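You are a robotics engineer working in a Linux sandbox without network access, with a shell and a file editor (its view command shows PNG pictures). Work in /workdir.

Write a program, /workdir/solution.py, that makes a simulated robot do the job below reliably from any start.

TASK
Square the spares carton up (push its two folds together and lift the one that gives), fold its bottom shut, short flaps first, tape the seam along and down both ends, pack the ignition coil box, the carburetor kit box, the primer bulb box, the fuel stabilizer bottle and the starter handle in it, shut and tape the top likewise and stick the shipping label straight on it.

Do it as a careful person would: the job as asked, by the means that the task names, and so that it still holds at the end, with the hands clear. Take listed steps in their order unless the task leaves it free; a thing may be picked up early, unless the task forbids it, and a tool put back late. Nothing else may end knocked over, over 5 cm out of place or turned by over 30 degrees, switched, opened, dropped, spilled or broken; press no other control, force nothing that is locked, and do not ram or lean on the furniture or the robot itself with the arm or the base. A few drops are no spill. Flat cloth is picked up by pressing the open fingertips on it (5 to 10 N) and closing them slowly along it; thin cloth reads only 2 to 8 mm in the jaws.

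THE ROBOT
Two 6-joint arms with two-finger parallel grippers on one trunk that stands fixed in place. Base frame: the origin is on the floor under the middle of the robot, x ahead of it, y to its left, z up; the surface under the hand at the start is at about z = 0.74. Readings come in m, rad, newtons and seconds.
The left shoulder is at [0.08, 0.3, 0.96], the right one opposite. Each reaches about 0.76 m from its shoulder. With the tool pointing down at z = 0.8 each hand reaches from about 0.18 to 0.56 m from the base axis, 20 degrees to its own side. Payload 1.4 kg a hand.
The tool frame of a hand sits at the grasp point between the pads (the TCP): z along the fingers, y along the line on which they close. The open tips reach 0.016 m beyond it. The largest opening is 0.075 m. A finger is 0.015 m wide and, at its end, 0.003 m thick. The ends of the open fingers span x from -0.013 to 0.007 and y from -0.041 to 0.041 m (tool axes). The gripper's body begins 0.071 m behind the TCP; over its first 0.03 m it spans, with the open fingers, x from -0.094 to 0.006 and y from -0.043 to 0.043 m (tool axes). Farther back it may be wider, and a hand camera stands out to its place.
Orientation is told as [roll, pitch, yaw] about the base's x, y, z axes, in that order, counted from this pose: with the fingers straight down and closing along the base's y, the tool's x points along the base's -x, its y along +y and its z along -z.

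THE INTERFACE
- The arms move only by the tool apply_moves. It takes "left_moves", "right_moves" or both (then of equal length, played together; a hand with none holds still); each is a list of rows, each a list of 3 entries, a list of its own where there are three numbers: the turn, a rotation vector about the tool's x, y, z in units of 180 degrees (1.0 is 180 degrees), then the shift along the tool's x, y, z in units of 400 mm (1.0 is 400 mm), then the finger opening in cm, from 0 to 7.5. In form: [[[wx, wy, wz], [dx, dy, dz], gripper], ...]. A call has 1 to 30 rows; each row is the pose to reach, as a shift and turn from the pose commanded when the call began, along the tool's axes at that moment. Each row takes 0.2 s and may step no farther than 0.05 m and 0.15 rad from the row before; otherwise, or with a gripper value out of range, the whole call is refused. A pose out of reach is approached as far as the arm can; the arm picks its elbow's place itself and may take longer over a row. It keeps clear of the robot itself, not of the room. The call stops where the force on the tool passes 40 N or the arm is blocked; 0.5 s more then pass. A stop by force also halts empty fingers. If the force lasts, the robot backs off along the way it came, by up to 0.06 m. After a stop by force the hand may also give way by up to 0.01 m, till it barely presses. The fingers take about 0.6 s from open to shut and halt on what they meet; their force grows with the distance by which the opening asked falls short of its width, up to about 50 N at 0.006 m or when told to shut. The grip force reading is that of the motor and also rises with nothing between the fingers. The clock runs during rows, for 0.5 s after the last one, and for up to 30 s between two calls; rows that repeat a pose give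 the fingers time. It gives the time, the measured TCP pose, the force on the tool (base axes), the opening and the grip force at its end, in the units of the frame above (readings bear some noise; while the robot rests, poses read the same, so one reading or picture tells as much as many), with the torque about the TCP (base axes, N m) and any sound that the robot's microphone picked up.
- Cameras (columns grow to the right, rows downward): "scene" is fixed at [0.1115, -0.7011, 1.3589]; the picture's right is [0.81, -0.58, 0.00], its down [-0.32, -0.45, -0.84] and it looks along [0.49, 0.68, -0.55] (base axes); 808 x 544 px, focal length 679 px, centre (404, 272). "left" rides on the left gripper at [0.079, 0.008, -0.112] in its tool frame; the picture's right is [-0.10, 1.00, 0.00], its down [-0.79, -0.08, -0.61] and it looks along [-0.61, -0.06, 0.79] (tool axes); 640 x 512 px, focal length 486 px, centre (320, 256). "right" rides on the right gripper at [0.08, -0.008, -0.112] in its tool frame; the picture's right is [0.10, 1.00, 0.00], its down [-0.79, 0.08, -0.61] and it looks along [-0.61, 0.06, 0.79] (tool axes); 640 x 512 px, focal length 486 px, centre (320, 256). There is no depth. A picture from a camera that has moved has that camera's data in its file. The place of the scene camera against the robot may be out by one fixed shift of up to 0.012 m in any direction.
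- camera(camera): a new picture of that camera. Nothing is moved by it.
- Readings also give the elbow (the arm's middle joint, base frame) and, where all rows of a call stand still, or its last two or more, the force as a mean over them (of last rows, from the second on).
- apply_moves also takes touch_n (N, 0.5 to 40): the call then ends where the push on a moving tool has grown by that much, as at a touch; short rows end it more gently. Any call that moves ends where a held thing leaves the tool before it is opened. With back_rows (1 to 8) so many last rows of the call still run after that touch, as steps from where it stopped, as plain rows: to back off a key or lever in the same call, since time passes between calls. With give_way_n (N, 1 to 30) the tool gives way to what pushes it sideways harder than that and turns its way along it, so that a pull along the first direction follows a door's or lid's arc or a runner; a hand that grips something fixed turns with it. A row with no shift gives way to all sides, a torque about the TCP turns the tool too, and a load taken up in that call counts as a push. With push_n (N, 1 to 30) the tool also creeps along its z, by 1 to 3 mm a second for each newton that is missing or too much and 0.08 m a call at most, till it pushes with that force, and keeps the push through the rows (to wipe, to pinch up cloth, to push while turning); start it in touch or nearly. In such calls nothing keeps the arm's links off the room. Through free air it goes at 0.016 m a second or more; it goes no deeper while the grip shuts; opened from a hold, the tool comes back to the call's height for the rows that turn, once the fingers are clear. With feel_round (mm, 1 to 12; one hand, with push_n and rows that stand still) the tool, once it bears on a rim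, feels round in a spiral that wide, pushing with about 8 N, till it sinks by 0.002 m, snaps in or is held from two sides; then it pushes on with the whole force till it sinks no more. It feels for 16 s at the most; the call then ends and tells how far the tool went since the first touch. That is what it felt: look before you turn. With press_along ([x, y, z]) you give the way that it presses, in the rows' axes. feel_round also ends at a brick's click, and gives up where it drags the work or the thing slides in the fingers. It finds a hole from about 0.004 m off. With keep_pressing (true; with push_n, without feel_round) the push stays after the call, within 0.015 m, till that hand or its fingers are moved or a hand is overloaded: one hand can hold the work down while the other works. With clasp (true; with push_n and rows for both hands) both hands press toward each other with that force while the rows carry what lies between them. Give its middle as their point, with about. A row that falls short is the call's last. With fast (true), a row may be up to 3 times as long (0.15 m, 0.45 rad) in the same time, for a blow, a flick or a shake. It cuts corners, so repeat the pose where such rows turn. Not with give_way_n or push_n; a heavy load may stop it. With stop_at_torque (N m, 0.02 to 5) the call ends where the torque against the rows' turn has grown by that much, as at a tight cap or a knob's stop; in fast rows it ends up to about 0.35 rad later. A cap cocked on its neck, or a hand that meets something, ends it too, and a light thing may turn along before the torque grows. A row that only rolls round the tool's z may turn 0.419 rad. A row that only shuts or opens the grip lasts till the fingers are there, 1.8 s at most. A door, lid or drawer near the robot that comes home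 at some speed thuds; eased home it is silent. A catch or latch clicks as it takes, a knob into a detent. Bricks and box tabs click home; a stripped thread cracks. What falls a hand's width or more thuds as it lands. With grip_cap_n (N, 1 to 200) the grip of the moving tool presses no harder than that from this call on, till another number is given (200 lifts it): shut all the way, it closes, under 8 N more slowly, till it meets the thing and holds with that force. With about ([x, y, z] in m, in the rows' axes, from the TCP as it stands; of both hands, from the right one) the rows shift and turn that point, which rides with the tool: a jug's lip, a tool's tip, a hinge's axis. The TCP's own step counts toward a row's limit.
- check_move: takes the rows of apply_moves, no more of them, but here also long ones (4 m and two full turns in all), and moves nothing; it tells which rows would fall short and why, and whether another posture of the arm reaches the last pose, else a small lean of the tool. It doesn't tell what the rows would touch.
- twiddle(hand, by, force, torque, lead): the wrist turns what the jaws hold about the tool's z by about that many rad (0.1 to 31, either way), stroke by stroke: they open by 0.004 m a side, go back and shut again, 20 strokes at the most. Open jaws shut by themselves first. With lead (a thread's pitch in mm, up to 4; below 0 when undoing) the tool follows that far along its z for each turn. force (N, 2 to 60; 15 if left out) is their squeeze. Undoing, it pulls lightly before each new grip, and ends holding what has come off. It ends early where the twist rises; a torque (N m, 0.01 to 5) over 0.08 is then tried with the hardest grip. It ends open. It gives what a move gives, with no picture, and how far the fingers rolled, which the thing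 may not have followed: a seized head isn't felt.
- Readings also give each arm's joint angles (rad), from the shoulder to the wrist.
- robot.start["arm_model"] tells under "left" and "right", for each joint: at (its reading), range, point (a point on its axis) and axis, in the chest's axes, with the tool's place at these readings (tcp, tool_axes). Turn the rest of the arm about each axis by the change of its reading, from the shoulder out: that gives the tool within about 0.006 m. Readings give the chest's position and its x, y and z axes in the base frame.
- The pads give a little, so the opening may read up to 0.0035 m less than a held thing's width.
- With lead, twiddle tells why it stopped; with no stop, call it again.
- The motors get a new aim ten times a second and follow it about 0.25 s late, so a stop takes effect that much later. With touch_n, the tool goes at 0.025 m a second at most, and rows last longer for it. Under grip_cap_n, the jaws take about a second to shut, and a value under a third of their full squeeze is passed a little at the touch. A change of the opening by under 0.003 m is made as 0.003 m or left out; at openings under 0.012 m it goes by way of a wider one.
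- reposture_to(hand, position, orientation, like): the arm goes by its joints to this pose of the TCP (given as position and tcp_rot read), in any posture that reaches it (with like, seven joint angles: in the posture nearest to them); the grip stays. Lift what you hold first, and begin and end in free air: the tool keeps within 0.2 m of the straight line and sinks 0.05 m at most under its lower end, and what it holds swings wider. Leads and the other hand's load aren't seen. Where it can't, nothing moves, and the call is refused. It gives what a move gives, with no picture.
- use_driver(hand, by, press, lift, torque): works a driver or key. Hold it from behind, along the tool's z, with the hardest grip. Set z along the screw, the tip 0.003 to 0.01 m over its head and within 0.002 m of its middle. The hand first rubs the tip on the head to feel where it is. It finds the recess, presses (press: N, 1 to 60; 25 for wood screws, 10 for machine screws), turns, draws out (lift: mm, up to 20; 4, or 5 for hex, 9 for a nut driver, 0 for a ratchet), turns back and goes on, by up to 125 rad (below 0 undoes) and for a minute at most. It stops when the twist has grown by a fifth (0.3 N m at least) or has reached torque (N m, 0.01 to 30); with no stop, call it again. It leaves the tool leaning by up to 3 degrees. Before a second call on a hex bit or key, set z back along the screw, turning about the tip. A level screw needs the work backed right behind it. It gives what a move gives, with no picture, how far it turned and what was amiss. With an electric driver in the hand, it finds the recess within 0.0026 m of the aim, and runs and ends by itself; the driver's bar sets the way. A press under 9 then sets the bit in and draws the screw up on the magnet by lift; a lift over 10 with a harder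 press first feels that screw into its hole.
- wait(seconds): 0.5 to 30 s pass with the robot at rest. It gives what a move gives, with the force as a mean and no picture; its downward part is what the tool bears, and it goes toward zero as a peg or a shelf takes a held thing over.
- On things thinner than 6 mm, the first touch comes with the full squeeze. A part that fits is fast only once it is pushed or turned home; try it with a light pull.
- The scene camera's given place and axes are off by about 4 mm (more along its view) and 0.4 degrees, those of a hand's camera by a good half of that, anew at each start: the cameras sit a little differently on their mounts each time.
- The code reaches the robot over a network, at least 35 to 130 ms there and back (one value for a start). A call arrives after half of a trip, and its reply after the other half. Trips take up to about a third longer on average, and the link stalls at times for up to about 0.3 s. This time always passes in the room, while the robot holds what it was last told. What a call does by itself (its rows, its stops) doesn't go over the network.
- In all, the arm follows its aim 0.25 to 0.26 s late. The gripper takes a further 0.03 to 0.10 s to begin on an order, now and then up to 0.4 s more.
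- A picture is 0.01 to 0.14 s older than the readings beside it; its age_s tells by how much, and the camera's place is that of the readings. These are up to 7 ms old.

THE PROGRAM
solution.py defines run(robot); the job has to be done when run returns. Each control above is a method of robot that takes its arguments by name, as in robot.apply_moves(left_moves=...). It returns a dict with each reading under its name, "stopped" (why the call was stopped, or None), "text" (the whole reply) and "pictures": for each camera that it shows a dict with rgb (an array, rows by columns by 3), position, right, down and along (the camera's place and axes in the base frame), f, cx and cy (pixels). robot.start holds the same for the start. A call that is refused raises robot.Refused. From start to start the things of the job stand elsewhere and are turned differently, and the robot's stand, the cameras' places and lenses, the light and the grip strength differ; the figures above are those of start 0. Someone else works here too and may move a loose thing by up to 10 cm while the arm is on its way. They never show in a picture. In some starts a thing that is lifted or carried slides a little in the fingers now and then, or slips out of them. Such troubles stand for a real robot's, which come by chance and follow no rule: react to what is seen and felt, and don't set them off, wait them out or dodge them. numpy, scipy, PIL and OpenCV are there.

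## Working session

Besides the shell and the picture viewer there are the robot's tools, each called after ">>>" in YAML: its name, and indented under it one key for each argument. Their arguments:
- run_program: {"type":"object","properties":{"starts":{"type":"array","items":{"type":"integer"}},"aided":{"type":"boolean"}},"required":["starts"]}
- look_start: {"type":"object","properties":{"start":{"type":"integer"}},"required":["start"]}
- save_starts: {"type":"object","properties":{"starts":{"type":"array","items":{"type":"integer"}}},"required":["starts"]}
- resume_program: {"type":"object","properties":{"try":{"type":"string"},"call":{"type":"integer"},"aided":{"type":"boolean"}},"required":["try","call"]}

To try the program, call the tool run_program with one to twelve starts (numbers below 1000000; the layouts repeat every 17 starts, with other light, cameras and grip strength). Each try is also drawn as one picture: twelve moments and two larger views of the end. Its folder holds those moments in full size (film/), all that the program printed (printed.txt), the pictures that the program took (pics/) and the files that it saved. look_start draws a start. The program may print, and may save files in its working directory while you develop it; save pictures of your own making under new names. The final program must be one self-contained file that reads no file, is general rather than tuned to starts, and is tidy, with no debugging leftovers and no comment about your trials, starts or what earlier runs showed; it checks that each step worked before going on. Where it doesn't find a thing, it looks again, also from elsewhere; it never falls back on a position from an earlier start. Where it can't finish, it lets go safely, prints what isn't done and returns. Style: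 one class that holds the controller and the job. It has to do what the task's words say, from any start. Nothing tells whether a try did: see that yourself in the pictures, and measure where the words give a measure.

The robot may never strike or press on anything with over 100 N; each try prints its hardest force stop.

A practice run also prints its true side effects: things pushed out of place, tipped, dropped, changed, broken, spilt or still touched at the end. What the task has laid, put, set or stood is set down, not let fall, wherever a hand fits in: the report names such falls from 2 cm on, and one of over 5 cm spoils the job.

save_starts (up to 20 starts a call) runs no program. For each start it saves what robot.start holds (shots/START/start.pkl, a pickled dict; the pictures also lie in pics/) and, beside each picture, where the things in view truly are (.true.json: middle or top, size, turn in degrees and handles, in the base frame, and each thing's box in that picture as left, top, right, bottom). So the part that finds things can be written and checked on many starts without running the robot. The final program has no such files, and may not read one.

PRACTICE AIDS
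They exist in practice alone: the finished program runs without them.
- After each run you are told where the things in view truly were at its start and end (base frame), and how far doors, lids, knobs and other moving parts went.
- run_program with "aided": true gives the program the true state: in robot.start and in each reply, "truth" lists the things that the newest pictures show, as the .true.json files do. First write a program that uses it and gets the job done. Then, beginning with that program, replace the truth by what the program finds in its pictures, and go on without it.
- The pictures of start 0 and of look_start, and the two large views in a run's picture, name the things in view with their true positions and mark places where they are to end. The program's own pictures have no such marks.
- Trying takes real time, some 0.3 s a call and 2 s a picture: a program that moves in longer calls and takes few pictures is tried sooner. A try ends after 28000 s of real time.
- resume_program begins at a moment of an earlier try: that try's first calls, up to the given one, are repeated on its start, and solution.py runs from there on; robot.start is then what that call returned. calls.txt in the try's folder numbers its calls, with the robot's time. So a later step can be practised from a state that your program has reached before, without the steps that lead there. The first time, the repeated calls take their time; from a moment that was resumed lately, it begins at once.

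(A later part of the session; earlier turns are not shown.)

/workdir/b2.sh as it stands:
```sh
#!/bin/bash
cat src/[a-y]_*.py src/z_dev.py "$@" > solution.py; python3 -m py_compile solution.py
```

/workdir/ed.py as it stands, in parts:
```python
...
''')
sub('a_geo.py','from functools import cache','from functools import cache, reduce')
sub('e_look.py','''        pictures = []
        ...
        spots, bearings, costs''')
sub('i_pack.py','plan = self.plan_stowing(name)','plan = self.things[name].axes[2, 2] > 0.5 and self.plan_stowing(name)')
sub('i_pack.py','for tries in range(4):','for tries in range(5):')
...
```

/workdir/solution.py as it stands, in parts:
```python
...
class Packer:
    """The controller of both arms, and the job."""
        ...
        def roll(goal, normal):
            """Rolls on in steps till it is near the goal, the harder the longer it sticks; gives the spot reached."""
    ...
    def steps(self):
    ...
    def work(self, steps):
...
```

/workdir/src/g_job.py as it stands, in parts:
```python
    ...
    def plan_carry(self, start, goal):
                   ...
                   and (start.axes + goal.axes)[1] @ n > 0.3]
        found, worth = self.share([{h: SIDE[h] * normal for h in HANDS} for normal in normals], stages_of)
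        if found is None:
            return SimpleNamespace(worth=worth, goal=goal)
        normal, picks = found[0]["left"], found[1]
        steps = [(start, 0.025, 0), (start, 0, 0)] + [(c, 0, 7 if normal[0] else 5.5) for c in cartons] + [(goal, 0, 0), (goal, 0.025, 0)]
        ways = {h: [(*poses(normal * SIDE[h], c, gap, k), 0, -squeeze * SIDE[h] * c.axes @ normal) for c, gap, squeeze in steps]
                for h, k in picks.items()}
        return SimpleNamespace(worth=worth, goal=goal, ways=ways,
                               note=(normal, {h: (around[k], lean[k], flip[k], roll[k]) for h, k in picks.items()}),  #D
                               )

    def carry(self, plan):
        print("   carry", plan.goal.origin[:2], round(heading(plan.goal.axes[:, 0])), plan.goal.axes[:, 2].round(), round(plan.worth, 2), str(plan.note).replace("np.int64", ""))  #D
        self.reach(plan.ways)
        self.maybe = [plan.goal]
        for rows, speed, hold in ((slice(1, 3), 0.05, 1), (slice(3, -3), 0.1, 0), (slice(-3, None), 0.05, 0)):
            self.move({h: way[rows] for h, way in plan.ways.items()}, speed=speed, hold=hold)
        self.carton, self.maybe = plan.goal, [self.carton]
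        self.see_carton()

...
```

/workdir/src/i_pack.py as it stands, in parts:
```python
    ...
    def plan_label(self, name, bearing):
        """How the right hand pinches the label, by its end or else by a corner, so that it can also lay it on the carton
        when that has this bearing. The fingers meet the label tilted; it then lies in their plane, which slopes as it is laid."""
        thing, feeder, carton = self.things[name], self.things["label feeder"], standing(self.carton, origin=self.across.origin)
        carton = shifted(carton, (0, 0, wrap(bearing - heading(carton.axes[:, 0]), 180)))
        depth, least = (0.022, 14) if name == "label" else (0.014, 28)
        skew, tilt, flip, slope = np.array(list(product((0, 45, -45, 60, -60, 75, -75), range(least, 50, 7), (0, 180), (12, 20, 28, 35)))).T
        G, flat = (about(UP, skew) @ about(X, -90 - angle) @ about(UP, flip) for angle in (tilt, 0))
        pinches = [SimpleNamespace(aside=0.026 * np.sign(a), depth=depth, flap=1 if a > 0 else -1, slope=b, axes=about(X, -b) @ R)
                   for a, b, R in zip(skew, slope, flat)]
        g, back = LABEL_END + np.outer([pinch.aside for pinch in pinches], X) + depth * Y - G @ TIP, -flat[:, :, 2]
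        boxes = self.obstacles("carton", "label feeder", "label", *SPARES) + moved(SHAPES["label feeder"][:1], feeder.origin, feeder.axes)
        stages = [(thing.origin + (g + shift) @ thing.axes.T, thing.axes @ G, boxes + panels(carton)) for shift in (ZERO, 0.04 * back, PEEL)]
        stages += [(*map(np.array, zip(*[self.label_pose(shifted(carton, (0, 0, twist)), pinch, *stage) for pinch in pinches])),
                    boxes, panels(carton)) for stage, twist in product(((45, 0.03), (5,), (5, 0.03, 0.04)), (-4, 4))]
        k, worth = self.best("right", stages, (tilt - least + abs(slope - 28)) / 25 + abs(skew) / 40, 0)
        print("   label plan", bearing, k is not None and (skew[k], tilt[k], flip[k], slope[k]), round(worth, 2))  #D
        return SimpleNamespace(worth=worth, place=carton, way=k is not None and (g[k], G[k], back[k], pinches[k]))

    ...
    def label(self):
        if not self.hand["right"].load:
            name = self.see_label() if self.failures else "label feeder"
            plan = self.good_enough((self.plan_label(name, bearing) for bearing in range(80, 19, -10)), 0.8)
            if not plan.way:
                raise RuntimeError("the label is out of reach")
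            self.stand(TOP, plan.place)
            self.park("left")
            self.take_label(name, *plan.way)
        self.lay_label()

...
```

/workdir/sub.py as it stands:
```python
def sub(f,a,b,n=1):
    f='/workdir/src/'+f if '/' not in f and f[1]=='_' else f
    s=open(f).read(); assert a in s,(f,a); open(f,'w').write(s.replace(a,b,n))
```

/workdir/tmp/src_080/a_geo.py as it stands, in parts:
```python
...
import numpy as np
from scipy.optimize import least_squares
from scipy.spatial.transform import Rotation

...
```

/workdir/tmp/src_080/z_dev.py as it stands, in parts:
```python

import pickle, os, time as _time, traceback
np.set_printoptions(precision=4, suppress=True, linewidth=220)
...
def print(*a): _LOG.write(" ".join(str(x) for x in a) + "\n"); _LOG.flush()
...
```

>>> resume_program:
  try: "074_start14"
  call: 927
  aided: true

```text
start 14: the program ran to its end; ended at 1591 s after 81 calls; force stops 0; side effects: none; picture: runs/083_start14/film.png
truly, at the start (base frame, m): spares carton middle [0.348, 0.061, 0.742], turned -63.0 degrees; ignition coil box middle [0.609, 0.107, 0.758], turned 85.0 degrees; spares carton inside top [0.31, 0.042, 0.818], turned -63.0 degrees; carburetor kit box middle [0.344, 0.293, 0.752], turned 163.0 degrees; primer bulb box middle [0.666, 0.382, 0.756], turned 68.0 degrees; fuel stabilizer bottle middle [0.376, 0.403, 0.753], turned 108.0 degrees; starter handle middle [0.453, 0.293, 0.75], turned 99.0 degrees; shipping label middle [0.657, -0.356, 0.815], turned -82.0 degrees; spares carton front bottom flap middle [0.271, 0.022, 0.742], turned to 0.0 degrees (shut 90.0, open 0.0); spares carton left bottom flap middle [0.261, 0.051, 0.748], turned to 0.0 degrees (shut 90.0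, open 0.0); spares carton back bottom flap middle [0.338, -0.112, 0.751], turned to 0.0 degrees (shut 90.0, open 0.0); spares carton left wall middle [0.334, 0.088, 0.748], turned to 2.0 degrees (shut 90.0, open 0.0); spares carton back wall middle [0.415, -0.073, 0.751], turned to 178.0 degrees (shut 90.0, open 0.0); spares carton left top flap middle [0.408, 0.125, 0.748], turned to 0.0 degrees (shut 90.0, open 0.0); spares carton front top flap middle [0.425, 0.1, 0.742], turned to 0.0 degrees (shut 90.0, open 0.0); spares carton back top flap middle [0.492, -0.034, 0.751], turned to 0.0 degrees (shut 90.0, open 0.0)
truly, at the end (base frame, m): spares carton middle [0.439, -0.064, 0.79], turned -141.0 degrees; shipping label middle [0.376, 0.014, 0.84], turned 129.0 degrees; red tape gun middle [0.378, -0.418, 0.769], turned 87.0 degrees
truly, parts that move: spares carton front bottom flap turns from 90 (shut) to 0 (open) degrees: 0 at the start, 0 to 90 on the way, 90 at the end; spares carton left bottom flap turns from 90 (shut) to 0 (open) degrees: 0 at the start, 0 to 89.7 on the way, 89.7 at the end; spares carton back bottom flap turns from 90 (shut) to 0 (open) degrees: 0 at the start, 0 to 90 on the way, 90 at the end; spares carton left wall turns from 90 (shut) to 0 (open) degrees: 2 at the start, 2 to 88.5 on the way, 88.5 at the end; spares carton back wall turns from 90 (shut) to 0 (open) degrees: 178 at the start, 91.5 to 178 on the way, 91.5 at the end; spares carton left top flap turns from 90 (shut) to 0 (open) degrees: 0 at the start, 0 to 90 on the way, 90 at the end; spares carton front top flap turns from 90 (shut) to 0 (open) degrees: 0 at the start, 0 to 90.3 on the way, 90.2 at the end; spares carton back top flap turns from 90 (shut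) to 0 (open) degrees: 0 at the start, 0 to 90.3 on the way, 90.3 at the end
```

```bash
cd /workdir && grep -v "^  #\|^==" runs/083_start14/log.txt | cut -c1-200 ; ls runs/083_start14/*.jpg | tr '\n' ' '
```

```text
Trouble: slipped
    at label:2404 < attempt:2259 #927
   find carton #936 -16 10 -0 mm -4.2 deg sk 89/88 0.90 314
   find label f #936 -5 -10 mm -1.0 deg 0.27 113 | -102 93 mm 113.5 deg 0.13 134
   label lies [ 0.6118 -0.3548  0.7854] [-0.9249 -0.1659  0.342 ] 0.73 82
   label plan 80 (np.int64(0), np.int64(35), np.int64(180), np.int64(28)) 0.15
   label plan 70 (np.int64(0), np.int64(35), np.int64(180), np.int64(28)) 0.19
   label plan 60 (np.int64(0), np.int64(35), np.int64(180), np.int64(28)) 0.2
   label plan 50 (np.int64(0), np.int64(35), np.int64(180), np.int64(28)) 0.22
   label plan 40 (np.int64(0), np.int64(35), np.int64(180), np.int64(28)) 0.28
   label plan 30 (np.int64(0), np.int64(35), np.int64(180), np.int64(28)) 0.18
   label plan 20 (np.int64(0), np.int64(42), np.int64(0), np.int64(28)) 0.03
   carry [0.39 0.  ] -140 [-0.  0.  1.] 1.08 (array([-1., -0., -0.]), {'right': ((336), (52), (180), (0)), 'left': ((330), (52), (0), (0))})
   find carton #954 -14 4 -0 mm -3.9 deg sk 89/88 0.88 309 | -30 -4 -0 mm 37.7 deg sk 89/88 0.17 287
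   find label f #954 -3 -12 mm 3.2 deg 0.48 54 | -4 -11 mm 1.2 deg 0.48 52
   approach label at 0.672 -0.344 100 -> at 0.677 -0.346 98 dz -5 0.56 36 []
   find label #962 at 0.673 -0.349 98 0.98 41
   label grip 0.0002 54.0 41.6
MARK label call 996 t 1570.8 cpu 8
   find carton #1001 -14 6 -0 mm -4.3 deg sk 89/88 0.83 271
   find label f #1001 -1 -7 mm 7.8 deg 0.32 62 | -45 107 mm 6.4 deg 0.08 86
   label seen [ 0.0035 -0.0032 -1.1989] 0.98 107 129.0
MARK check call 1005 t 1584.5 cpu 9
runs/083_start14/s28_trouble_scene.jpg runs/083_start14/s29_at label_right.jpg runs/083_start14/s29_at label_scene.jpg runs/083_start14/s30_pinched_right.jpg runs/083_start14/s30_pinched_scene.jpg runs/083_start14/s31_peeled_right.jpg runs/083_start14/s31_peeled_scene.jpg runs/083_start14/s32_over spot_left.jpg runs/083_start14/s32_over spot_right.jpg runs/083_start14/s32_over spot_scene.jpg runs/083_start14/s33_labelled_left.jpg runs/083_start14/s33_labelled_scene.jpg runs/083_start14/s34_end_scene.jpg 
```

```bash
cd /workdir && python3 - <<'E'
from sub import sub
sub('i_pack.py','+ abs(skew) / 40, 0)','+ abs(skew) / 40 + (80 - bearing) / 100, 0)')
sub('i_pack.py','range(80, 19, -10)), 0.8)','range(80, 19, -10)), 0.7)')
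sub('g_job.py','''        return SimpleNamespace(worth=worth, goal=goal, ways=ways,
                               note=(normal, {h: (around[k], lean[k], flip[k], roll[k]) for h, k in picks.items()}),  #D
                               )
''','''        return SimpleNamespace(worth=worth, goal=goal, ways=ways)
''')
sub('g_job.py',', str(plan.note).replace("np.int64", ""))  #D',')  #D')
sub('a_geo.py','from scipy.optimize import least_squares\n','')
sub('z_dev.py','import pickle,','from scipy.optimize import least_squares\nimport pickle,')
open('mk.py','w').write('''import glob,re,py_compile
s=''.join(open(f).read() for f in sorted(glob.glob('/workdir/src/[a-y]_*.py')))
s=''.join(l for l in s.splitlines(True) if not l.rstrip().endswith('#D'))
s=s.rstrip()+"""


def run(robot):
    packer = Packer(robot)
    packer.work(packer.steps())
"""
assert '#D' not in s
open('/workdir/solution.py','w').write(s); py_compile.compile('/workdir/solution.py',doraise=True)
print(len(s.splitlines()),'lines; long:',[i+1 for i,l in enumerate(s.splitlines()) if len(l)>140])
''')
E
python3 mk.py; ./p16.sh 15 0 2 7; ./b2.sh e32.py; rm -rf tmp/src_084; cp -r src tmp/src_084; df -h /workdir | tail -1
```

```text
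2245 lines; long: [1136, 1339, 1366, 1497, 1502, 1504, 1505, 1539, 1547, 1641, 1669, 1989, 2080, 2121]
15 t 1067.7 cpu 43
2 t 872.9 cpu 33 Trouble: the right hand found no free way at travel:1022 < lay_label:2176 < label:2206 < attempt:2256 
0 t 898.9 cpu 31
7 t 899.8 cpu 33
/dev/vda        252G   17G   66G  20% /
```

```bash
cd /workdir && tail -14 tmp/fake2.txt | sed 's/np.int64//g' | cut -c1-160; grep "label plan" tmp/fake{0,7}.txt | sed 's/np.int64//g'; sed -n 2176p solution.py
```

```text
MARK taping the top call 1000000 t 778.1 cpu 70
   label plan 80 ((0), (49), (180), (28)) -0.02
   label plan 70 ((0), (49), (180), (28)) -0.12
   label plan 60 ((0), (49), (180), (28)) -0.22
   label plan 50 ((0), (49), (180), (28)) -0.32
   label plan 40 ((0), (49), (180), (28)) -0.42
   label plan 30 ((0), (49), (180), (28)) -0.52
   label plan 20 ((0), (49), (0), (28)) -0.64
   carry [0.39 0.  ] -100 [-0.  0.  1.] 0.93
   label grip 0.0003 0 0
Trouble: the right hand found no free way
    at travel:1022 < lay_label:2176 < label:2206 < attempt:2256 #1000000
MARK labelling the carton call 1000000 t 866.4 cpu 75
MARK checking the label call 1000000 t 866.4 cpu 75
tmp/fake0.txt:   label plan 80 ((0), (28), (180), (28)) 1.29
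tmp/fake7.txt:   label plan 80 False -inf
tmp/fake7.txt:   label plan 70 ((0), (42), (0), (20)) -0.58
tmp/fake7.txt:   label plan 60 ((0), (42), (0), (28)) 0.04
tmp/fake7.txt:   label plan 50 ((0), (42), (0), (35)) 0.16
tmp/fake7.txt:   label plan 40 ((0), (35), (0), (28)) 0.53
tmp/fake7.txt:   label plan 30 ((0), (28), (0), (28)) 0.65
tmp/fake7.txt:   label plan 20 ((0), (28), (0), (28)) 0.63
        self.travel("right", *pose(steep, 0.03))
```

>>> run_program:
  starts: [32,33,34,35,36,37,38,39,41,42,45,48]
  aided: true

```text
start 32: the program ran to its end; ended at 1645 s after 1026 calls; force stops 0; side effects: none; picture: runs/084_start32/film.png
truly, at the start (base frame, m): spares carton middle [0.301, -0.247, 0.742], turned -125.0 degrees; ignition coil box middle [0.477, -0.168, 0.758], turned 41.0 degrees; spares carton inside top [0.266, -0.223, 0.818], turned -125.0 degrees; carburetor kit box middle [0.6, -0.028, 0.752], turned 48.0 degrees; primer bulb box middle [0.513, 0.047, 0.756], turned 43.0 degrees; fuel stabilizer bottle middle [0.357, 0.067, 0.753], turned -119.0 degrees; starter handle middle [0.368, -0.039, 0.75], turned 42.0 degrees; shipping label middle [0.053, -0.526, 0.815], turned -157.0 degrees; spares carton back wall middle [0.216, -0.37, 0.751], turned to 178.0 degrees (shut 90.0, open 0.0); spares carton back top flap middle [0.287, -0.419, 0.751], turned to 0.0 degrees (shut 90.0, open 0.0); spares carton front top flap middle [0.372, -0.296, 0.742], turned to 0.0 degrees (shut 90.0, open 0.0); spares carton left wall middle [0.318, -0.222, 0.748], turned to 2.0 degrees (shut 90.0, open 0.0); spares carton back bottom flap middle [0.145, -0.321, 0.751], turned to 0.0 degrees (shut 90.0, open 0.0); spares carton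 left top flap middle [0.386, -0.269, 0.748], turned to 0.0 degrees (shut 90.0, open 0.0); spares carton front bottom flap middle [0.23, -0.198, 0.742], turned to 0.0 degrees (shut 90.0, open 0.0); spares carton left bottom flap middle [0.25, -0.175, 0.748], turned to 0.0 degrees (shut 90.0, open 0.0)
truly, at the end (base frame, m): spares carton middle [0.462, 0.039, 0.79], turned -38.0 degrees; ignition coil box middle [0.4, -0.051, 0.765], turned 142.0 degrees; starter handle middle [0.402, -0.046, 0.793], turned -127.0 degrees; shipping label middle [0.053, -0.526, 0.815], turned -157.0 degrees; leaflet middle [0.48, -0.474, 0.873], turned -140.0 degrees; label feeder middle [0.063, -0.55, 0.777], turned -157.0 degrees
truly, parts that move: spares carton back wall turns from 90 (shut) to 0 (open) degrees: 178 at the start, 45.1 to 178 on the way, 92 at the end; spares carton back top flap turns from 90 (shut) to 0 (open) degrees: 0 at the start, -0.9 to 90.3 on the way, 53.2 at the end; spares carton front top flap turns from 90 (shut) to 0 (open) degrees: 0 at the start, 0 to 90.3 on the way, 53.2 at the end; spares carton left wall turns from 90 (shut) to 0 (open) degrees: 2 at the start, 2 to 134.9 on the way, 88 at the end; spares carton back bottom flap turns from 90 (shut) to 0 (open) degrees: 0 at the start, -1.8 to 90.4 on the way, 90 at the end; spares carton left top flap turns from 90 (shut) to 0 (open) degrees: 0 at the start, -81.8 to 142.1 on the way, 88.6 at the end; spares carton front bottom flap turns from 90 (shut) to 0 (open) degrees: 0 at the start, -3.2 to 90.4 on the way, 90.3 at the end; spares carton left bottom flap turns from 90 (shut) to 0 (open) degrees: 0 at the start, 0 to 155.6 on the way, 89.8 at the end

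start 33: the program ran to its end; ended at 1316 s after 807 calls; force stops 0; side effects: none; picture: runs/084_start33/film.png
truly, at the start (base frame, m): spares carton middle [0.334, 0.103, 0.742], turned -83.0 degrees; ignition coil box middle [0.621, 0.263, 0.758], turned -125.0 degrees; spares carton inside top [0.293, 0.098, 0.818], turned -83.0 degrees; carburetor kit box middle [0.326, 0.469, 0.752], turned 43.0 degrees; primer bulb box middle [0.5, 0.224, 0.756], turned -19.0 degrees; fuel stabilizer bottle middle [0.627, 0.386, 0.753], turned -25.0 degrees; starter handle middle [0.385, 0.354, 0.75], turned -41.0 degrees; shipping label middle [0.633, -0.36, 0.815], turned -97.0 degrees; spares carton back bottom flap middle [0.267, -0.057, 0.751], turned to 0.0 degrees (shut 90.0, open 0.0); spares carton right bottom flap middle [0.274, -0.086, 0.744], turned to -0.0 degrees (shut 90.0, open 0.0); spares carton back wall middle [0.352, -0.046, 0.751], turned to 178.0 degrees (shut 90.0, open 0.0); spares carton right wall middle [0.356, -0.076, 0.744], turned to 2.0 degrees (shut 90.0, open 0.0); spares carton front bottom flap middle [0.249, 0.092, 0.742], turned to 0.0 degrees (shut 90.0, open 0.0); spares carton left bottom flap middle [0.249, 0.123, 0.748], turned to 0.0 degrees (shut 90.0, open 0.0); spares carton back top flap middle [0.438, -0.036, 0.751], turned to 0.0 degrees (shut 90.0, open 0.0); spares carton left wall middle [0.331, 0.133, 0.748], turned to 2.0 degrees (shut 90.0, open 0.0)
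truly, at the end (base frame, m): spares carton middle [0.455, -0.012, 0.79], turned -99.0 degrees; shipping label middle [0.347, 0.007, 0.84], turned -9.0 degrees; red tape gun middle [0.405, -0.421, 0.769], turned 96.0 degrees; spares carton left wall middle [0.395, 0.105, 0.79], turned to 89.7 degrees (shut 90.0, open 0.0); spares carton right wall middle [0.362, -0.106, 0.79], turned to 89.7 degrees (shut 90.0, open 0.0)
truly, parts that move: spares carton back bottom flap turns from 90 (shut) to 0 (open) degrees: 0 at the start, 0 to 90.6 on the way, 90.1 at the end; spares carton right bottom flap turns from 90 (shut) to 0 (open) degrees: -0 at the start, -0 to 140.5 on the way, 89.7 at the end; spares carton back wall turns from 90 (shut) to 0 (open) degrees: 178 at the start, 45.7 to 178 on the way, 90.3 at the end; spares carton right wall turns from 90 (shut) to 0 (open) degrees: 2 at the start, 2 to 134.4 on the way, 89.7 at the end; spares carton front bottom flap turns from 90 (shut) to 0 (open) degrees: 0 at the start, 0 to 90.6 on the way, 90.3 at the end; spares carton left bottom flap turns from 90 (shut) to 0 (open) degrees: 0 at the start, 0 to 156.6 on the way, 89.7 at the end; spares carton back top flap turns from 90 (shut) to 0 (open) degrees: 0 at the start, 0 to 90.4 on the way, 90.3 at the end; spares carton left wall turns from 90 (shut) to 0 (open) degrees: 2 at the start, 2 to 134.4 on the way, 89.7 at the end

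start 34: the program ran to its end; ended at 1541 s after 939 calls; force stops 0; side effects: none; picture: runs/084_start34/film.png
truly, at the start (base frame, m): spares carton middle [0.35, 0.035, 0.742], turned 2.0 degrees; ignition coil box middle [0.581, 0.357, 0.758], turned 4.0 degrees; spares carton inside top [0.352, -0.007, 0.818], turned 2.0 degrees; carburetor kit box middle [0.346, 0.229, 0.752], turned 122.0 degrees; primer bulb box middle [0.476, 0.297, 0.756], turned -134.0 degrees; fuel stabilizer bottle middle [0.307, 0.458, 0.753], turned 176.0 degrees; shipping label middle [0.534, -0.339, 0.815], turned -63.0 degrees; spares carton left bottom flap middle [0.323, -0.048, 0.748], turned to 0.0 degrees (shut 90.0, open 0.0); spares carton left wall middle [0.32, 0.034, 0.748], turned to 2.0 degrees (shut 90.0, open 0.0); spares carton front bottom flap middle [0.353, -0.051, 0.742], turned to 0.0 degrees (shut 90.0, open 0.0); spares carton left top flap middle [0.317, 0.117, 0.748], turned to 0.0 degrees (shut 90.0, open 0.0); spares carton front top flap middle [0.347, 0.122, 0.742], turned to 0.0 degrees (shut 90.0, open 0.0); spares carton back top flap middle [0.497, 0.127, 0.751], turned to 0.0 degrees (shut 90.0, open 0.0); spares carton back bottom flap middle [0.503, -0.045, 0.751], turned to 0.0 degrees (shut 90.0, open 0.0); spares carton back wall middle [0.5, 0.041, 0.751], turned to 178.0 degrees (shut 90.0, open 0.0); red tape gun middle [0.359, -0.298, 0.769], turned 86.0 degrees
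truly, at the end (base frame, m): spares carton middle [0.463, 0.008, 0.79], turned -101.0 degrees; shipping label middle [0.365, 0.025, 0.84], turned -12.0 degrees; red tape gun middle [0.358, -0.294, 0.769], turned 84.0 degrees; label feeder middle [0.557, -0.328, 0.777], turned -63.0 degrees
truly, parts that move: spares carton left bottom flap turns from 90 (shut) to 0 (open) degrees: 0 at the start, 0 to 157.6 on the way, 89.7 at the end; spares carton left wall turns from 90 (shut) to 0 (open) degrees: 2 at the start, 2 to 135 on the way, 88.1 at the end; spares carton front bottom flap turns from 90 (shut) to 0 (open) degrees: 0 at the start, 0 to 90.5 on the way, 90 at the end; spares carton left top flap turns from 90 (shut) to 0 (open) degrees: 0 at the start, -81.3 to 142 on the way, 89.9 at the end; spares carton front top flap turns from 90 (shut) to 0 (open) degrees: 0 at the start, -3.9 to 90.3 on the way, 90.2 at the end; spares carton back top flap turns from 90 (shut) to 0 (open) degrees: 0 at the start, 0 to 90.3 on the way, 90.3 at the end; spares carton back bottom flap turns from 90 (shut) to 0 (open) degrees: 0 at the start, 0 to 90.4 on the way, 90 at the end; spares carton back wall turns from 90 (shut) to 0 (open) degrees: 178 at the start, 45 to 178 on the way, 91.9 at the end

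start 35: the program ran to its end; ended at 1540 s after 952 calls; force stops 0; side effects: none; picture: runs/084_start35/film.png
truly, at the start (base frame, m): spares carton middle [0.492, 0.053, 0.742], turned -87.0 degrees; ignition coil box middle [0.669, 0.385, 0.758], turned 84.0 degrees; spares carton inside top [0.45, 0.051, 0.818], turned -87.0 degrees; carburetor kit box middle [0.417, 0.221, 0.752], turned -174.0 degrees; primer bulb box middle [0.468, 0.463, 0.756], turned -85.0 degrees; fuel stabilizer bottle middle [0.589, 0.227, 0.753], turned -103.0 degrees; starter handle middle [0.314, 0.172, 0.75], turned 57.0 degrees; shipping label middle [0.553, -0.463, 0.815], turned -62.0 degrees; spares carton back bottom flap middle [0.412, -0.101, 0.751], turned to 0.0 degrees (shut 90.0, open 0.0); spares carton front bottom flap middle [0.405, 0.049, 0.742], turned to 0.0 degrees (shut 90.0, open 0.0); spares carton back wall middle [0.498, -0.097, 0.751], turned to 178.0 degrees (shut 90.0, open 0.0); spares carton left bottom flap middle [0.408, 0.079, 0.748], turned to 0.0 degrees (shut 90.0, open 0.0); spares carton left wall middle [0.49, 0.083, 0.748], turned to 2.0 degrees (shut 90.0, open 0.0); spares carton back top flap middle [0.584, -0.093, 0.751], turned to 0.0 degrees (shut 90.0, open 0.0); red tape gun middle [0.353, -0.379, 0.769], turned 91.0 degrees; spares carton front top flap middle [0.578, 0.057, 0.742], turned to 0.0 degrees (shut 90.0, open 0.0)
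truly, at the end (base frame, m): spares carton middle [0.46, -0.013, 0.79], turned -101.0 degrees; shipping label middle [0.366, 0.015, 0.84], turned -12.0 degrees; red tape gun middle [0.358, -0.381, 0.769], turned 91.0 degrees; label feeder middle [0.576, -0.45, 0.777], turned -62.0 degrees; spares carton right wall middle [0.363, -0.104, 0.79], turned to 88.3 degrees (shut 90.0, open 0.0); spares carton right top flap middle [0.37, -0.067, 0.834], turned to 89.9 degrees (shut 90.0, open 0.0)
truly, parts that move: spares carton back bottom flap turns from 90 (shut) to 0 (open) degrees: 0 at the start, 0 to 90.4 on the way, 90 at the end; spares carton front bottom flap turns from 90 (shut) to 0 (open) degrees: 0 at the start, 0 to 90.4 on the way, 90.2 at the end; spares carton back wall turns from 90 (shut) to 0 (open) degrees: 178 at the start, 45 to 178 on the way, 91.7 at the end; spares carton left bottom flap turns from 90 (shut) to 0 (open) degrees: 0 at the start, 0 to 154.3 on the way, 89.7 at the end; spares carton left wall turns from 90 (shut) to 0 (open) degrees: 2 at the start, 2 to 135 on the way, 88.3 at the end; spares carton back top flap turns from 90 (shut) to 0 (open) degrees: 0 at the start, -2.5 to 90.3 on the way, 90.2 at the end; spares carton front top flap turns from 90 (shut) to 0 (open) degrees: 0 at the start, -2.4 to 90.3 on the way, 90.2 at the end; spares carton left top flap turns from 90 (shut) to 0 (open) degrees: 0 at the start, -78.9 to 142.1 on the way, 89.9 at the end

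start 36: the program ran to its end; ended at 1459 s after 930 calls; force stops 1, the hardest at 40 N; side effects: spares label is still touched; picture: runs/084_start36/film.png
truly, at the start (base frame, m): ignition coil box middle [0.365, 0.322, 0.758], turned -30.0 degrees; spares carton inside top [0.332, 0.051, 0.818], turned -119.0 degrees; carburetor kit box middle [0.228, 0.222, 0.752], turned -22.0 degrees; primer bulb box middle [0.412, 0.462, 0.756], turned -153.0 degrees; fuel stabilizer bottle middle [0.477, 0.223, 0.753], turned -10.0 degrees; starter handle middle [0.542, 0.325, 0.75], turned 123.0 degrees; shipping label middle [0.432, -0.372, 0.815], turned -101.0 degrees; spares carton back bottom flap middle [0.22, -0.057, 0.751], turned to 0.0 degrees (shut 90.0, open 0.0); spares carton back wall middle [0.295, -0.1, 0.751], turned to 178.0 degrees (shut 90.0, open 0.0); spares carton front bottom flap middle [0.293, 0.073, 0.742], turned to 0.0 degrees (shut 90.0, open 0.0); spares carton left bottom flap middle [0.311, 0.097, 0.748], turned to 0.0 degrees (shut 90.0, open 0.0); spares carton right wall middle [0.28, -0.126, 0.744], turned to 2.0 degrees (shut 90.0, open 0.0); spares carton left wall middle [0.383, 0.057, 0.748], turned to 2.0 degrees (shut 90.0, open 0.0); spares carton back top flap middle [0.37, -0.142, 0.751], turned to 0.0 degrees (shut 90.0, open 0.0); spares carton right top flap middle [0.352, -0.167, 0.744], turned to -0.0 degrees (shut 90.0, open 0.0); spares carton front top flap middle [0.444, -0.012, 0.742], turned to 0.0 degrees (shut 90.0, open 0.0)
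truly, at the end (base frame, m): spares carton middle [0.472, -0.012, 0.79], turned -102.0 degrees; shipping label middle [0.294, -0.459, 0.994], turned -35.0 degrees; red tape gun middle [0.311, -0.421, 0.769], turned 89.0 degrees; label feeder middle [0.457, -0.377, 0.777], turned -101.0 degrees; spares carton right wall middle [0.375, -0.103, 0.79], turned to 88.1 degrees (shut 90.0, open 0.0); spares carton right top flap middle [0.381, -0.065, 0.834], turned to 90.0 degrees (shut 90.0, open 0.0)
truly, parts that move: spares carton back bottom flap turns from 90 (shut) to 0 (open) degrees: 0 at the start, -2.4 to 90.5 on the way, 90 at the end; spares carton back wall turns from 90 (shut) to 0 (open) degrees: 178 at the start, 45 to 178 on the way, 91.9 at the end; spares carton front bottom flap turns from 90 (shut) to 0 (open) degrees: 0 at the start, -2.9 to 90.4 on the way, 90 at the end; spares carton left bottom flap turns from 90 (shut) to 0 (open) degrees: 0 at the start, 0 to 153.5 on the way, 89.7 at the end; spares carton right wall turns from 90 (shut) to 0 (open) degrees: 2 at the start, 2 to 135 on the way, 88.1 at the end; spares carton left wall turns from 90 (shut) to 0 (open) degrees: 2 at the start, 2 to 135 on the way, 88.1 at the end; spares carton back top flap turns from 90 (shut) to 0 (open) degrees: 0 at the start, 0 to 90.3 on the way, 90.3 at the end; spares carton right top flap turns from 90 (shut) to 0 (open) degrees: -0 at the start, -81.7 to 144.7 on the way, 90 at the end

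start 37: the program ran to its end; ended at 1304 s after 841 calls; force stops 0; side effects: none; picture: runs/084_start37/film.png
truly, at the start (base frame, m): spares carton middle [0.357, 0.123, 0.742], turned -76.0 degrees; ignition coil box middle [0.568, 0.298, 0.758], turned -24.0 degrees; spares carton inside top [0.316, 0.114, 0.818], turned -76.0 degrees; carburetor kit box middle [0.275, 0.443, 0.752], turned 23.0 degrees; primer bulb box middle [0.444, 0.494, 0.756], turned -74.0 degrees; fuel stabilizer bottle middle [0.398, 0.354, 0.753], turned -61.0 degrees; starter handle middle [0.289, 0.322, 0.75], turned -93.0 degrees; shipping label middle [0.549, -0.338, 0.815], turned -63.0 degrees; spares carton back bottom flap middle [0.308, -0.042, 0.751], turned to 0.0 degrees (shut 90.0, open 0.0); spares carton front bottom flap middle [0.273, 0.103, 0.742], turned to 0.0 degrees (shut 90.0, open 0.0); spares carton left bottom flap middle [0.27, 0.133, 0.748], turned to 0.0 degrees (shut 90.0, open 0.0); spares carton right bottom flap middle [0.319, -0.071, 0.744], turned to -0.0 degrees (shut 90.0, open 0.0); spares carton back wall middle [0.392, -0.022, 0.751], turned to 178.0 degrees (shut 90.0, open 0.0); spares carton left wall middle [0.35, 0.153, 0.748], turned to 2.0 degrees (shut 90.0, open 0.0); spares carton right wall middle [0.399, -0.052, 0.744], turned to 2.0 degrees (shut 90.0, open 0.0); spares carton back top flap middle [0.476, -0.002, 0.751], turned to 0.0 degrees (shut 90.0, open 0.0)
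truly, at the end (base frame, m): spares carton middle [0.466, -0.01, 0.79], turned -101.0 degrees; shipping label middle [0.368, 0.013, 0.84], turned -13.0 degrees; red tape gun middle [0.41, -0.345, 0.769], turned 91.0 degrees; label feeder middle [0.572, -0.326, 0.777], turned -63.0 degrees; spares carton right wall middle [0.369, -0.103, 0.79], turned to 87.7 degrees (shut 90.0, open 0.0); spares carton right top flap middle [0.375, -0.065, 0.834], turned to 90.0 degrees (shut 90.0, open 0.0)
truly, parts that move: spares carton back bottom flap turns from 90 (shut) to 0 (open) degrees: 0 at the start, 0 to 90.4 on the way, 90 at the end; spares carton front bottom flap turns from 90 (shut) to 0 (open) degrees: 0 at the start, 0 to 90.5 on the way, 90.3 at the end; spares carton left bottom flap turns from 90 (shut) to 0 (open) degrees: 0 at the start, 0 to 157.2 on the way, 89.7 at the end; spares carton right bottom flap turns from 90 (shut) to 0 (open) degrees: -0 at the start, -0 to 156.1 on the way, 89.7 at the end; spares carton back wall turns from 90 (shut) to 0 (open) degrees: 178 at the start, 45.7 to 178 on the way, 92.3 at the end; spares carton left wall turns from 90 (shut) to 0 (open) degrees: 2 at the start, 2 to 134.3 on the way, 87.7 at the end; spares carton right wall turns from 90 (shut) to 0 (open) degrees: 2 at the start, 2 to 134.3 on the way, 87.7 at the end; spares carton back top flap turns from 90 (shut) to 0 (open) degrees: 0 at the start, -0.3 to 90.3 on the way, 90.3 at the end

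start 38: the program ran to its end; ended at 1465 s after 929 calls; force stops 0; side effects: none; picture: runs/084_start38/film.png
truly, at the start (base frame, m): spares carton middle [0.442, -0.015, 0.742], turned -71.0 degrees; ignition coil box middle [0.67, 0.242, 0.758], turned 135.0 degrees; spares carton inside top [0.403, -0.028, 0.818], turned -71.0 degrees; carburetor kit box middle [0.671, 0.404, 0.752], turned -152.0 degrees; primer bulb box middle [0.454, 0.275, 0.756], turned -168.0 degrees; fuel stabilizer bottle middle [0.295, 0.397, 0.753], turned -147.0 degrees; shipping label middle [0.495, -0.359, 0.815], turned -100.0 degrees; red tape gun middle [0.283, -0.389, 0.769], turned 92.0 degrees; spares carton left wall middle [0.433, 0.014, 0.748], turned to 2.0 degrees (shut 90.0, open 0.0); spares carton left bottom flap middle [0.355, -0.013, 0.748], turned to 0.0 degrees (shut 90.0, open 0.0); label feeder middle [0.52, -0.364, 0.777], turned -100.0 degrees; spares carton left top flap middle [0.511, 0.041, 0.748], turned to 0.0 degrees (shut 90.0, open 0.0); spares carton front bottom flap middle [0.361, -0.043, 0.742], turned to 0.0 degrees (shut 90.0, open 0.0); spares carton right bottom flap middle [0.423, -0.212, 0.744], turned to -0.0 degrees (shut 90.0, open 0.0); spares carton front top flap middle [0.524, 0.013, 0.742], turned to 0.0 degrees (shut 90.0, open 0.0); spares carton back bottom flap middle [0.409, -0.184, 0.751], turned to 0.0 degrees (shut 90.0, open 0.0)
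truly, at the end (base frame, m): spares carton middle [0.458, -0.013, 0.79], turned -101.0 degrees; shipping label middle [0.353, 0.004, 0.84], turned -11.0 degrees; red tape gun middle [0.279, -0.386, 0.769], turned 92.0 degrees; label feeder middle [0.519, -0.364, 0.777], turned -100.0 degrees; spares carton right wall middle [0.361, -0.105, 0.79], turned to 88.1 degrees (shut 90.0, open 0.0); spares carton right top flap middle [0.367, -0.067, 0.834], turned to 90.0 degrees (shut 90.0, open 0.0)
truly, parts that move: spares carton left wall turns from 90 (shut) to 0 (open) degrees: 2 at the start, 2 to 135 on the way, 88.1 at the end; spares carton left bottom flap turns from 90 (shut) to 0 (open) degrees: 0 at the start, 0 to 150.4 on the way, 89.7 at the end; spares carton left top flap turns from 90 (shut) to 0 (open) degrees: 0 at the start, -82.4 to 142.1 on the way, 90 at the end; spares carton front bottom flap turns from 90 (shut) to 0 (open) degrees: 0 at the start, 0 to 90.4 on the way, 90 at the end; spares carton right bottom flap turns from 90 (shut) to 0 (open) degrees: -0 at the start, -0 to 158.9 on the way, 89.7 at the end; spares carton front top flap turns from 90 (shut) to 0 (open) degrees: 0 at the start, -2.5 to 90.3 on the way, 90.2 at the end; spares carton back bottom flap turns from 90 (shut) to 0 (open) degrees: 0 at the start, 0 to 90.5 on the way, 90 at the end; spares carton back wall turns from 90 (shut) to 0 (open) degrees: 178 at the start, 45 to 178 on the way, 91.9 at the end

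start 39: the program ran to its end; ended at 1582 s after 1029 calls; force stops 1, the hardest at 43 N; side effects: none; picture: runs/084_start39/film.png
truly, at the start (base frame, m): spares carton middle [0.417, 0.001, 0.742], turned -97.0 degrees; ignition coil box middle [0.59, 0.006, 0.758], turned 93.0 degrees; spares carton inside top [0.375, 0.007, 0.818], turned -97.0 degrees; carburetor kit box middle [0.467, 0.41, 0.752], turned 36.0 degrees; primer bulb box middle [0.552, 0.189, 0.756], turned -59.0 degrees; fuel stabilizer bottle middle [0.445, 0.216, 0.753], turned -170.0 degrees; starter handle middle [0.311, 0.275, 0.75], turned 52.0 degrees; shipping label middle [0.534, -0.302, 0.815], turned -93.0 degrees; spares carton back bottom flap middle [0.312, -0.136, 0.751], turned to 0.0 degrees (shut 90.0, open 0.0); spares carton back wall middle [0.398, -0.147, 0.751], turned to 178.0 degrees (shut 90.0, open 0.0); spares carton right bottom flap middle [0.312, -0.166, 0.744], turned to -0.0 degrees (shut 90.0, open 0.0); spares carton front bottom flap middle [0.332, 0.013, 0.742], turned to 0.0 degrees (shut 90.0, open 0.0); spares carton left bottom flap middle [0.339, 0.042, 0.748], turned to 0.0 degrees (shut 90.0, open 0.0); spares carton left wall middle [0.421, 0.031, 0.748], turned to 2.0 degrees (shut 90.0, open 0.0); spares carton back top flap middle [0.484, -0.158, 0.751], turned to 0.0 degrees (shut 90.0, open 0.0); spares carton front top flap middle [0.503, -0.01, 0.742], turned to 0.0 degrees (shut 90.0, open 0.0)
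truly, at the end (base frame, m): spares carton middle [0.484, -0.004, 0.79], turned -97.0 degrees; shipping label middle [0.39, 0.006, 0.84], turned -8.0 degrees; red tape gun middle [0.358, -0.391, 0.769], turned 81.0 degrees; label feeder middle [0.56, -0.303, 0.777], turned -93.0 degrees; spares carton right wall middle [0.394, -0.101, 0.79], turned to 89.7 degrees (shut 90.0, open 0.0); spares carton right top flap middle [0.399, -0.063, 0.834], turned to 89.9 degrees (shut 90.0, open 0.0)
truly, parts that move: spares carton back bottom flap turns from 90 (shut) to 0 (open) degrees: 0 at the start, 0 to 90.6 on the way, 90 at the end; spares carton back wall turns from 90 (shut) to 0 (open) degrees: 178 at the start, 45.7 to 178 on the way, 90.3 at the end; spares carton right bottom flap turns from 90 (shut) to 0 (open) degrees: -0 at the start, -0 to 156.1 on the way, 89.7 at the end; spares carton front bottom flap turns from 90 (shut) to 0 (open) degrees: 0 at the start, 0 to 90.6 on the way, 90 at the end; spares carton left bottom flap turns from 90 (shut) to 0 (open) degrees: 0 at the start, 0 to 154.8 on the way, 89.7 at the end; spares carton left wall turns from 90 (shut) to 0 (open) degrees: 2 at the start, 2 to 134.3 on the way, 89.7 at the end; spares carton back top flap turns from 90 (shut) to 0 (open) degrees: 0 at the start, 0 to 90.3 on the way, 90.2 at the end; spares carton front top flap turns from 90 (shut) to 0 (open) degrees: 0 at the start, -1 to 90.3 on the way, 90.2 at the end

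start 41: the program ran to its end; ended at 1471 s after 890 calls; force stops 0; side effects: none; picture: runs/084_start41/film.png
truly, at the start (base frame, m): spares carton middle [0.425, 0.12, 0.742], turned -67.0 degrees; ignition coil box middle [0.522, 0.35, 0.758], turned -41.0 degrees; spares carton inside top [0.387, 0.103, 0.818], turned -67.0 degrees; carburetor kit box middle [0.628, 0.495, 0.752], turned -71.0 degrees; primer bulb box middle [0.259, 0.448, 0.756], turned -3.0 degrees; fuel stabilizer bottle middle [0.606, 0.163, 0.753], turned 30.0 degrees; starter handle middle [0.284, 0.272, 0.75], turned 120.0 degrees; shipping label middle [0.538, -0.285, 0.815], turned -128.0 degrees; spares carton front bottom flap middle [0.346, 0.086, 0.742], turned to 0.0 degrees (shut 90.0, open 0.0); spares carton left bottom flap middle [0.338, 0.115, 0.748], turned to 0.0 degrees (shut 90.0, open 0.0); spares carton back bottom flap middle [0.404, -0.052, 0.751], turned to 0.0 degrees (shut 90.0, open 0.0); spares carton right bottom flap middle [0.419, -0.078, 0.744], turned to -0.0 degrees (shut 90.0, open 0.0); spares carton left wall middle [0.414, 0.147, 0.748], turned to 2.0 degrees (shut 90.0, open 0.0); spares carton back wall middle [0.484, -0.019, 0.751], turned to 178.0 degrees (shut 90.0, open 0.0); spares carton right wall middle [0.495, -0.046, 0.744], turned to 2.0 degrees (shut 90.0, open 0.0); spares carton left top flap middle [0.49, 0.179, 0.748], turned to 0.0 degrees (shut 90.0, open 0.0)
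truly, at the end (base frame, m): spares carton middle [0.346, 0.073, 0.79], turned 30.0 degrees; shipping label middle [0.373, 0.029, 0.84], turned -61.0 degrees; red tape gun middle [0.337, -0.319, 0.769], turned 101.0 degrees; label feeder middle [0.558, -0.301, 0.777], turned -128.0 degrees
truly, parts that move: spares carton front bottom flap turns from 90 (shut) to 0 (open) degrees: 0 at the start, -1.5 to 90.5 on the way, 90 at the end; spares carton left bottom flap turns from 90 (shut) to 0 (open) degrees: 0 at the start, 0 to 157.7 on the way, 89.7 at the end; spares carton back bottom flap turns from 90 (shut) to 0 (open) degrees: 0 at the start, -1.5 to 90.4 on the way, 90 at the end; spares carton right bottom flap turns from 90 (shut) to 0 (open) degrees: -0 at the start, -0 to 155.9 on the way, 89.7 at the end; spares carton left wall turns from 90 (shut) to 0 (open) degrees: 2 at the start, 2 to 135 on the way, 88 at the end; spares carton back wall turns from 90 (shut) to 0 (open) degrees: 178 at the start, 45 to 178 on the way, 92 at the end; spares carton right wall turns from 90 (shut) to 0 (open) degrees: 2 at the start, 2 to 135 on the way, 88 at the end; spares carton left top flap turns from 90 (shut) to 0 (open) degrees: 0 at the start, -78.3 to 142.1 on the way, 90 at the end

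start 42: the program ran to its end; ended at 1554 s after 955 calls; force stops 0; side effects: none; picture: runs/084_start42/film.png
truly, at the start (base frame, m): spares carton middle [0.469, -0.048, 0.742], turned -111.0 degrees; ignition coil box middle [0.662, 0.144, 0.758], turned 93.0 degrees; spares carton inside top [0.43, -0.033, 0.818], turned -111.0 degrees; carburetor kit box middle [0.544, 0.235, 0.752], turned 86.0 degrees; primer bulb box middle [0.408, 0.41, 0.756], turned -54.0 degrees; fuel stabilizer bottle middle [0.487, 0.134, 0.753], turned 164.0 degrees; starter handle middle [0.415, 0.257, 0.75], turned -48.0 degrees; shipping label middle [0.525, -0.432, 0.815], turned -67.0 degrees; spares carton back bottom flap middle [0.335, -0.157, 0.751], turned to 0.0 degrees (shut 90.0, open 0.0); spares carton back wall middle [0.416, -0.188, 0.751], turned to 178.0 degrees (shut 90.0, open 0.0); spares carton front bottom flap middle [0.388, -0.017, 0.742], turned to 0.0 degrees (shut 90.0, open 0.0); spares carton left bottom flap middle [0.403, 0.01, 0.748], turned to 0.0 degrees (shut 90.0, open 0.0); spares carton left wall middle [0.48, -0.02, 0.748], turned to 2.0 degrees (shut 90.0, open 0.0); spares carton back top flap middle [0.496, -0.219, 0.751], turned to 0.0 degrees (shut 90.0, open 0.0); spares carton front top flap middle [0.55, -0.079, 0.742], turned to 0.0 degrees (shut 90.0, open 0.0); spares carton left top flap middle [0.557, -0.049, 0.748], turned to 0.0 degrees (shut 90.0, open 0.0)
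truly, at the end (base frame, m): spares carton middle [0.472, -0.008, 0.79], turned -99.0 degrees; shipping label middle [0.366, 0.007, 0.84], turned -10.0 degrees; red tape gun middle [0.386, -0.455, 0.769], turned 85.0 degrees; label feeder middle [0.549, -0.422, 0.777], turned -67.0 degrees; spares carton right wall middle [0.379, -0.103, 0.79], turned to 89.0 degrees (shut 90.0, open 0.0); spares carton left wall middle [0.413, 0.108, 0.79], turned to 89.0 degrees (shut 90.0, open 0.0)
truly, parts that move: spares carton back bottom flap turns from 90 (shut) to 0 (open) degrees: 0 at the start, 0 to 90.6 on the way, 90 at the end; spares carton back wall turns from 90 (shut) to 0 (open) degrees: 178 at the start, 45.8 to 178 on the way, 91 at the end; spares carton front bottom flap turns from 90 (shut) to 0 (open) degrees: 0 at the start, 0 to 90.6 on the way, 90 at the end; spares carton left bottom flap turns from 90 (shut) to 0 (open) degrees: 0 at the start, 0 to 156.8 on the way, 89.7 at the end; spares carton left wall turns from 90 (shut) to 0 (open) degrees: 2 at the start, 2 to 134.2 on the way, 89 at the end; spares carton back top flap turns from 90 (shut) to 0 (open) degrees: 0 at the start, -1 to 90.4 on the way, 90.3 at the end; spares carton front top flap turns from 90 (shut) to 0 (open) degrees: 0 at the start, -0.3 to 90.3 on the way, 90.2 at the end; spares carton left top flap turns from 90 (shut) to 0 (open) degrees: 0 at the start, -83.9 to 142 on the way, 90 at the end

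start 45: the program ran to its end; ended at 1390 s after 878 calls; force stops 0; side effects: none; picture: runs/084_start45/film.png
truly, at the start (base frame, m): spares carton middle [0.357, -0.042, 0.742], turned -72.0 degrees; ignition coil box middle [0.557, 0.406, 0.758], turned -121.0 degrees; spares carton inside top [0.317, -0.055, 0.818], turned -72.0 degrees; carburetor kit box middle [0.366, 0.366, 0.752], turned -43.0 degrees; primer bulb box middle [0.461, 0.345, 0.756], turned -63.0 degrees; fuel stabilizer bottle middle [0.518, 0.221, 0.753], turned 12.0 degrees; starter handle middle [0.29, 0.228, 0.75], turned 21.0 degrees; shipping label middle [0.597, -0.465, 0.815], turned -95.0 degrees; spares carton front bottom flap middle [0.275, -0.069, 0.742], turned to 0.0 degrees (shut 90.0, open 0.0); spares carton left bottom flap middle [0.269, -0.039, 0.748], turned to 0.0 degrees (shut 90.0, open 0.0); spares carton left wall middle [0.348, -0.014, 0.748], turned to 2.0 degrees (shut 90.0, open 0.0); spares carton back bottom flap middle [0.321, -0.211, 0.751], turned to 0.0 degrees (shut 90.0, open 0.0); spares carton back wall middle [0.403, -0.185, 0.751], turned to 178.0 degrees (shut 90.0, open 0.0); spares carton right bottom flap middle [0.333, -0.239, 0.744], turned to -0.0 degrees (shut 90.0, open 0.0); spares carton front top flap middle [0.439, -0.016, 0.742], turned to 0.0 degrees (shut 90.0, open 0.0); spares carton left top flap middle [0.426, 0.011, 0.748], turned to 0.0 degrees (shut 90.0, open 0.0)
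truly, at the end (base frame, m): spares carton middle [0.464, -0.01, 0.79], turned -100.0 degrees; shipping label middle [0.356, 0.008, 0.84], turned -10.0 degrees; red tape gun middle [0.421, -0.415, 0.769], turned 83.0 degrees; spares carton right wall middle [0.369, -0.105, 0.79], turned to 87.9 degrees (shut 90.0, open 0.0)
truly, parts that move: spares carton front bottom flap turns from 90 (shut) to 0 (open) degrees: 0 at the start, 0 to 90.4 on the way, 90 at the end; spares carton left bottom flap turns from 90 (shut) to 0 (open) degrees: 0 at the start, 0 to 157.1 on the way, 89.7 at the end; spares carton left wall turns from 90 (shut) to 0 (open) degrees: 2 at the start, 2 to 134.8 on the way, 87.9 at the end; spares carton back bottom flap turns from 90 (shut) to 0 (open) degrees: 0 at the start, 0 to 90.4 on the way, 90 at the end; spares carton back wall turns from 90 (shut) to 0 (open) degrees: 178 at the start, 45.2 to 178 on the way, 92.1 at the end; spares carton right bottom flap turns from 90 (shut) to 0 (open) degrees: -0 at the start, -0 to 149.9 on the way, 89.7 at the end; spares carton front top flap turns from 90 (shut) to 0 (open) degrees: 0 at the start, -2.1 to 90.3 on the way, 90.2 at the end; spares carton left top flap turns from 90 (shut) to 0 (open) degrees: 0 at the start, -82.3 to 142.1 on the way, 90 at the end

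start 48: the program ran to its end; ended at 1432 s after 895 calls; force stops 0; side effects: none; picture: runs/084_start48/film.png
truly, at the start (base frame, m): spares carton middle [0.348, 0.061, 0.742], turned -63.0 degrees; ignition coil box middle [0.609, 0.106, 0.758], turned 85.0 degrees; spares carton inside top [0.31, 0.042, 0.818], turned -63.0 degrees; carburetor kit box middle [0.344, 0.292, 0.752], turned 163.0 degrees; primer bulb box middle [0.666, 0.382, 0.756], turned 68.0 degrees; fuel stabilizer bottle middle [0.376, 0.402, 0.753], turned 108.0 degrees; starter handle middle [0.453, 0.293, 0.75], turned 99.0 degrees; shipping label middle [0.657, -0.357, 0.815], turned -82.0 degrees; spares carton front bottom flap middle [0.271, 0.022, 0.742], turned to 0.0 degrees (shut 90.0, open 0.0); spares carton left bottom flap middle [0.261, 0.051, 0.748], turned to 0.0 degrees (shut 90.0, open 0.0); spares carton back bottom flap middle [0.338, -0.112, 0.751], turned to 0.0 degrees (shut 90.0, open 0.0); spares carton left wall middle [0.334, 0.088, 0.748], turned to 2.0 degrees (shut 90.0, open 0.0); spares carton back wall middle [0.415, -0.073, 0.751], turned to 178.0 degrees (shut 90.0, open 0.0); spares carton left top flap middle [0.408, 0.125, 0.748], turned to 0.0 degrees (shut 90.0, open 0.0); spares carton front top flap middle [0.425, 0.1, 0.742], turned to 0.0 degrees (shut 90.0, open 0.0); spares carton back top flap middle [0.492, -0.034, 0.751], turned to 0.0 degrees (shut 90.0, open 0.0)
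truly, at the end (base frame, m): spares carton middle [0.47, -0.016, 0.79], turned -101.0 degrees; shipping label middle [0.368, 0.006, 0.84], turned -13.0 degrees; red tape gun middle [0.382, -0.407, 0.769], turned 88.0 degrees; spares carton right wall middle [0.373, -0.108, 0.79], turned to 88.0 degrees (shut 90.0, open 0.0)
truly, parts that move: spares carton front bottom flap turns from 90 (shut) to 0 (open) degrees: 0 at the start, -0.3 to 90.5 on the way, 90.2 at the end; spares carton left bottom flap turns from 90 (shut) to 0 (open) degrees: 0 at the start, 0 to 157.1 on the way, 89.7 at the end; spares carton back bottom flap turns from 90 (shut) to 0 (open) degrees: 0 at the start, -0.5 to 90.4 on the way, 90 at the end; spares carton left wall turns from 90 (shut) to 0 (open) degrees: 2 at the start, 2 to 135 on the way, 88 at the end; spares carton back wall turns from 90 (shut) to 0 (open) degrees: 178 at the start, 45 to 178 on the way, 92 at the end; spares carton left top flap turns from 90 (shut) to 0 (open) degrees: 0 at the start, -76.9 to 142.1 on the way, 90 at the end; spares carton front top flap turns from 90 (shut) to 0 (open) degrees: 0 at the start, 0 to 90.3 on the way, 90.2 at the end; spares carton back top flap turns from 90 (shut) to 0 (open) degrees: 0 at the start, -1.4 to 90.3 on the way, 90.3 at the end
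```

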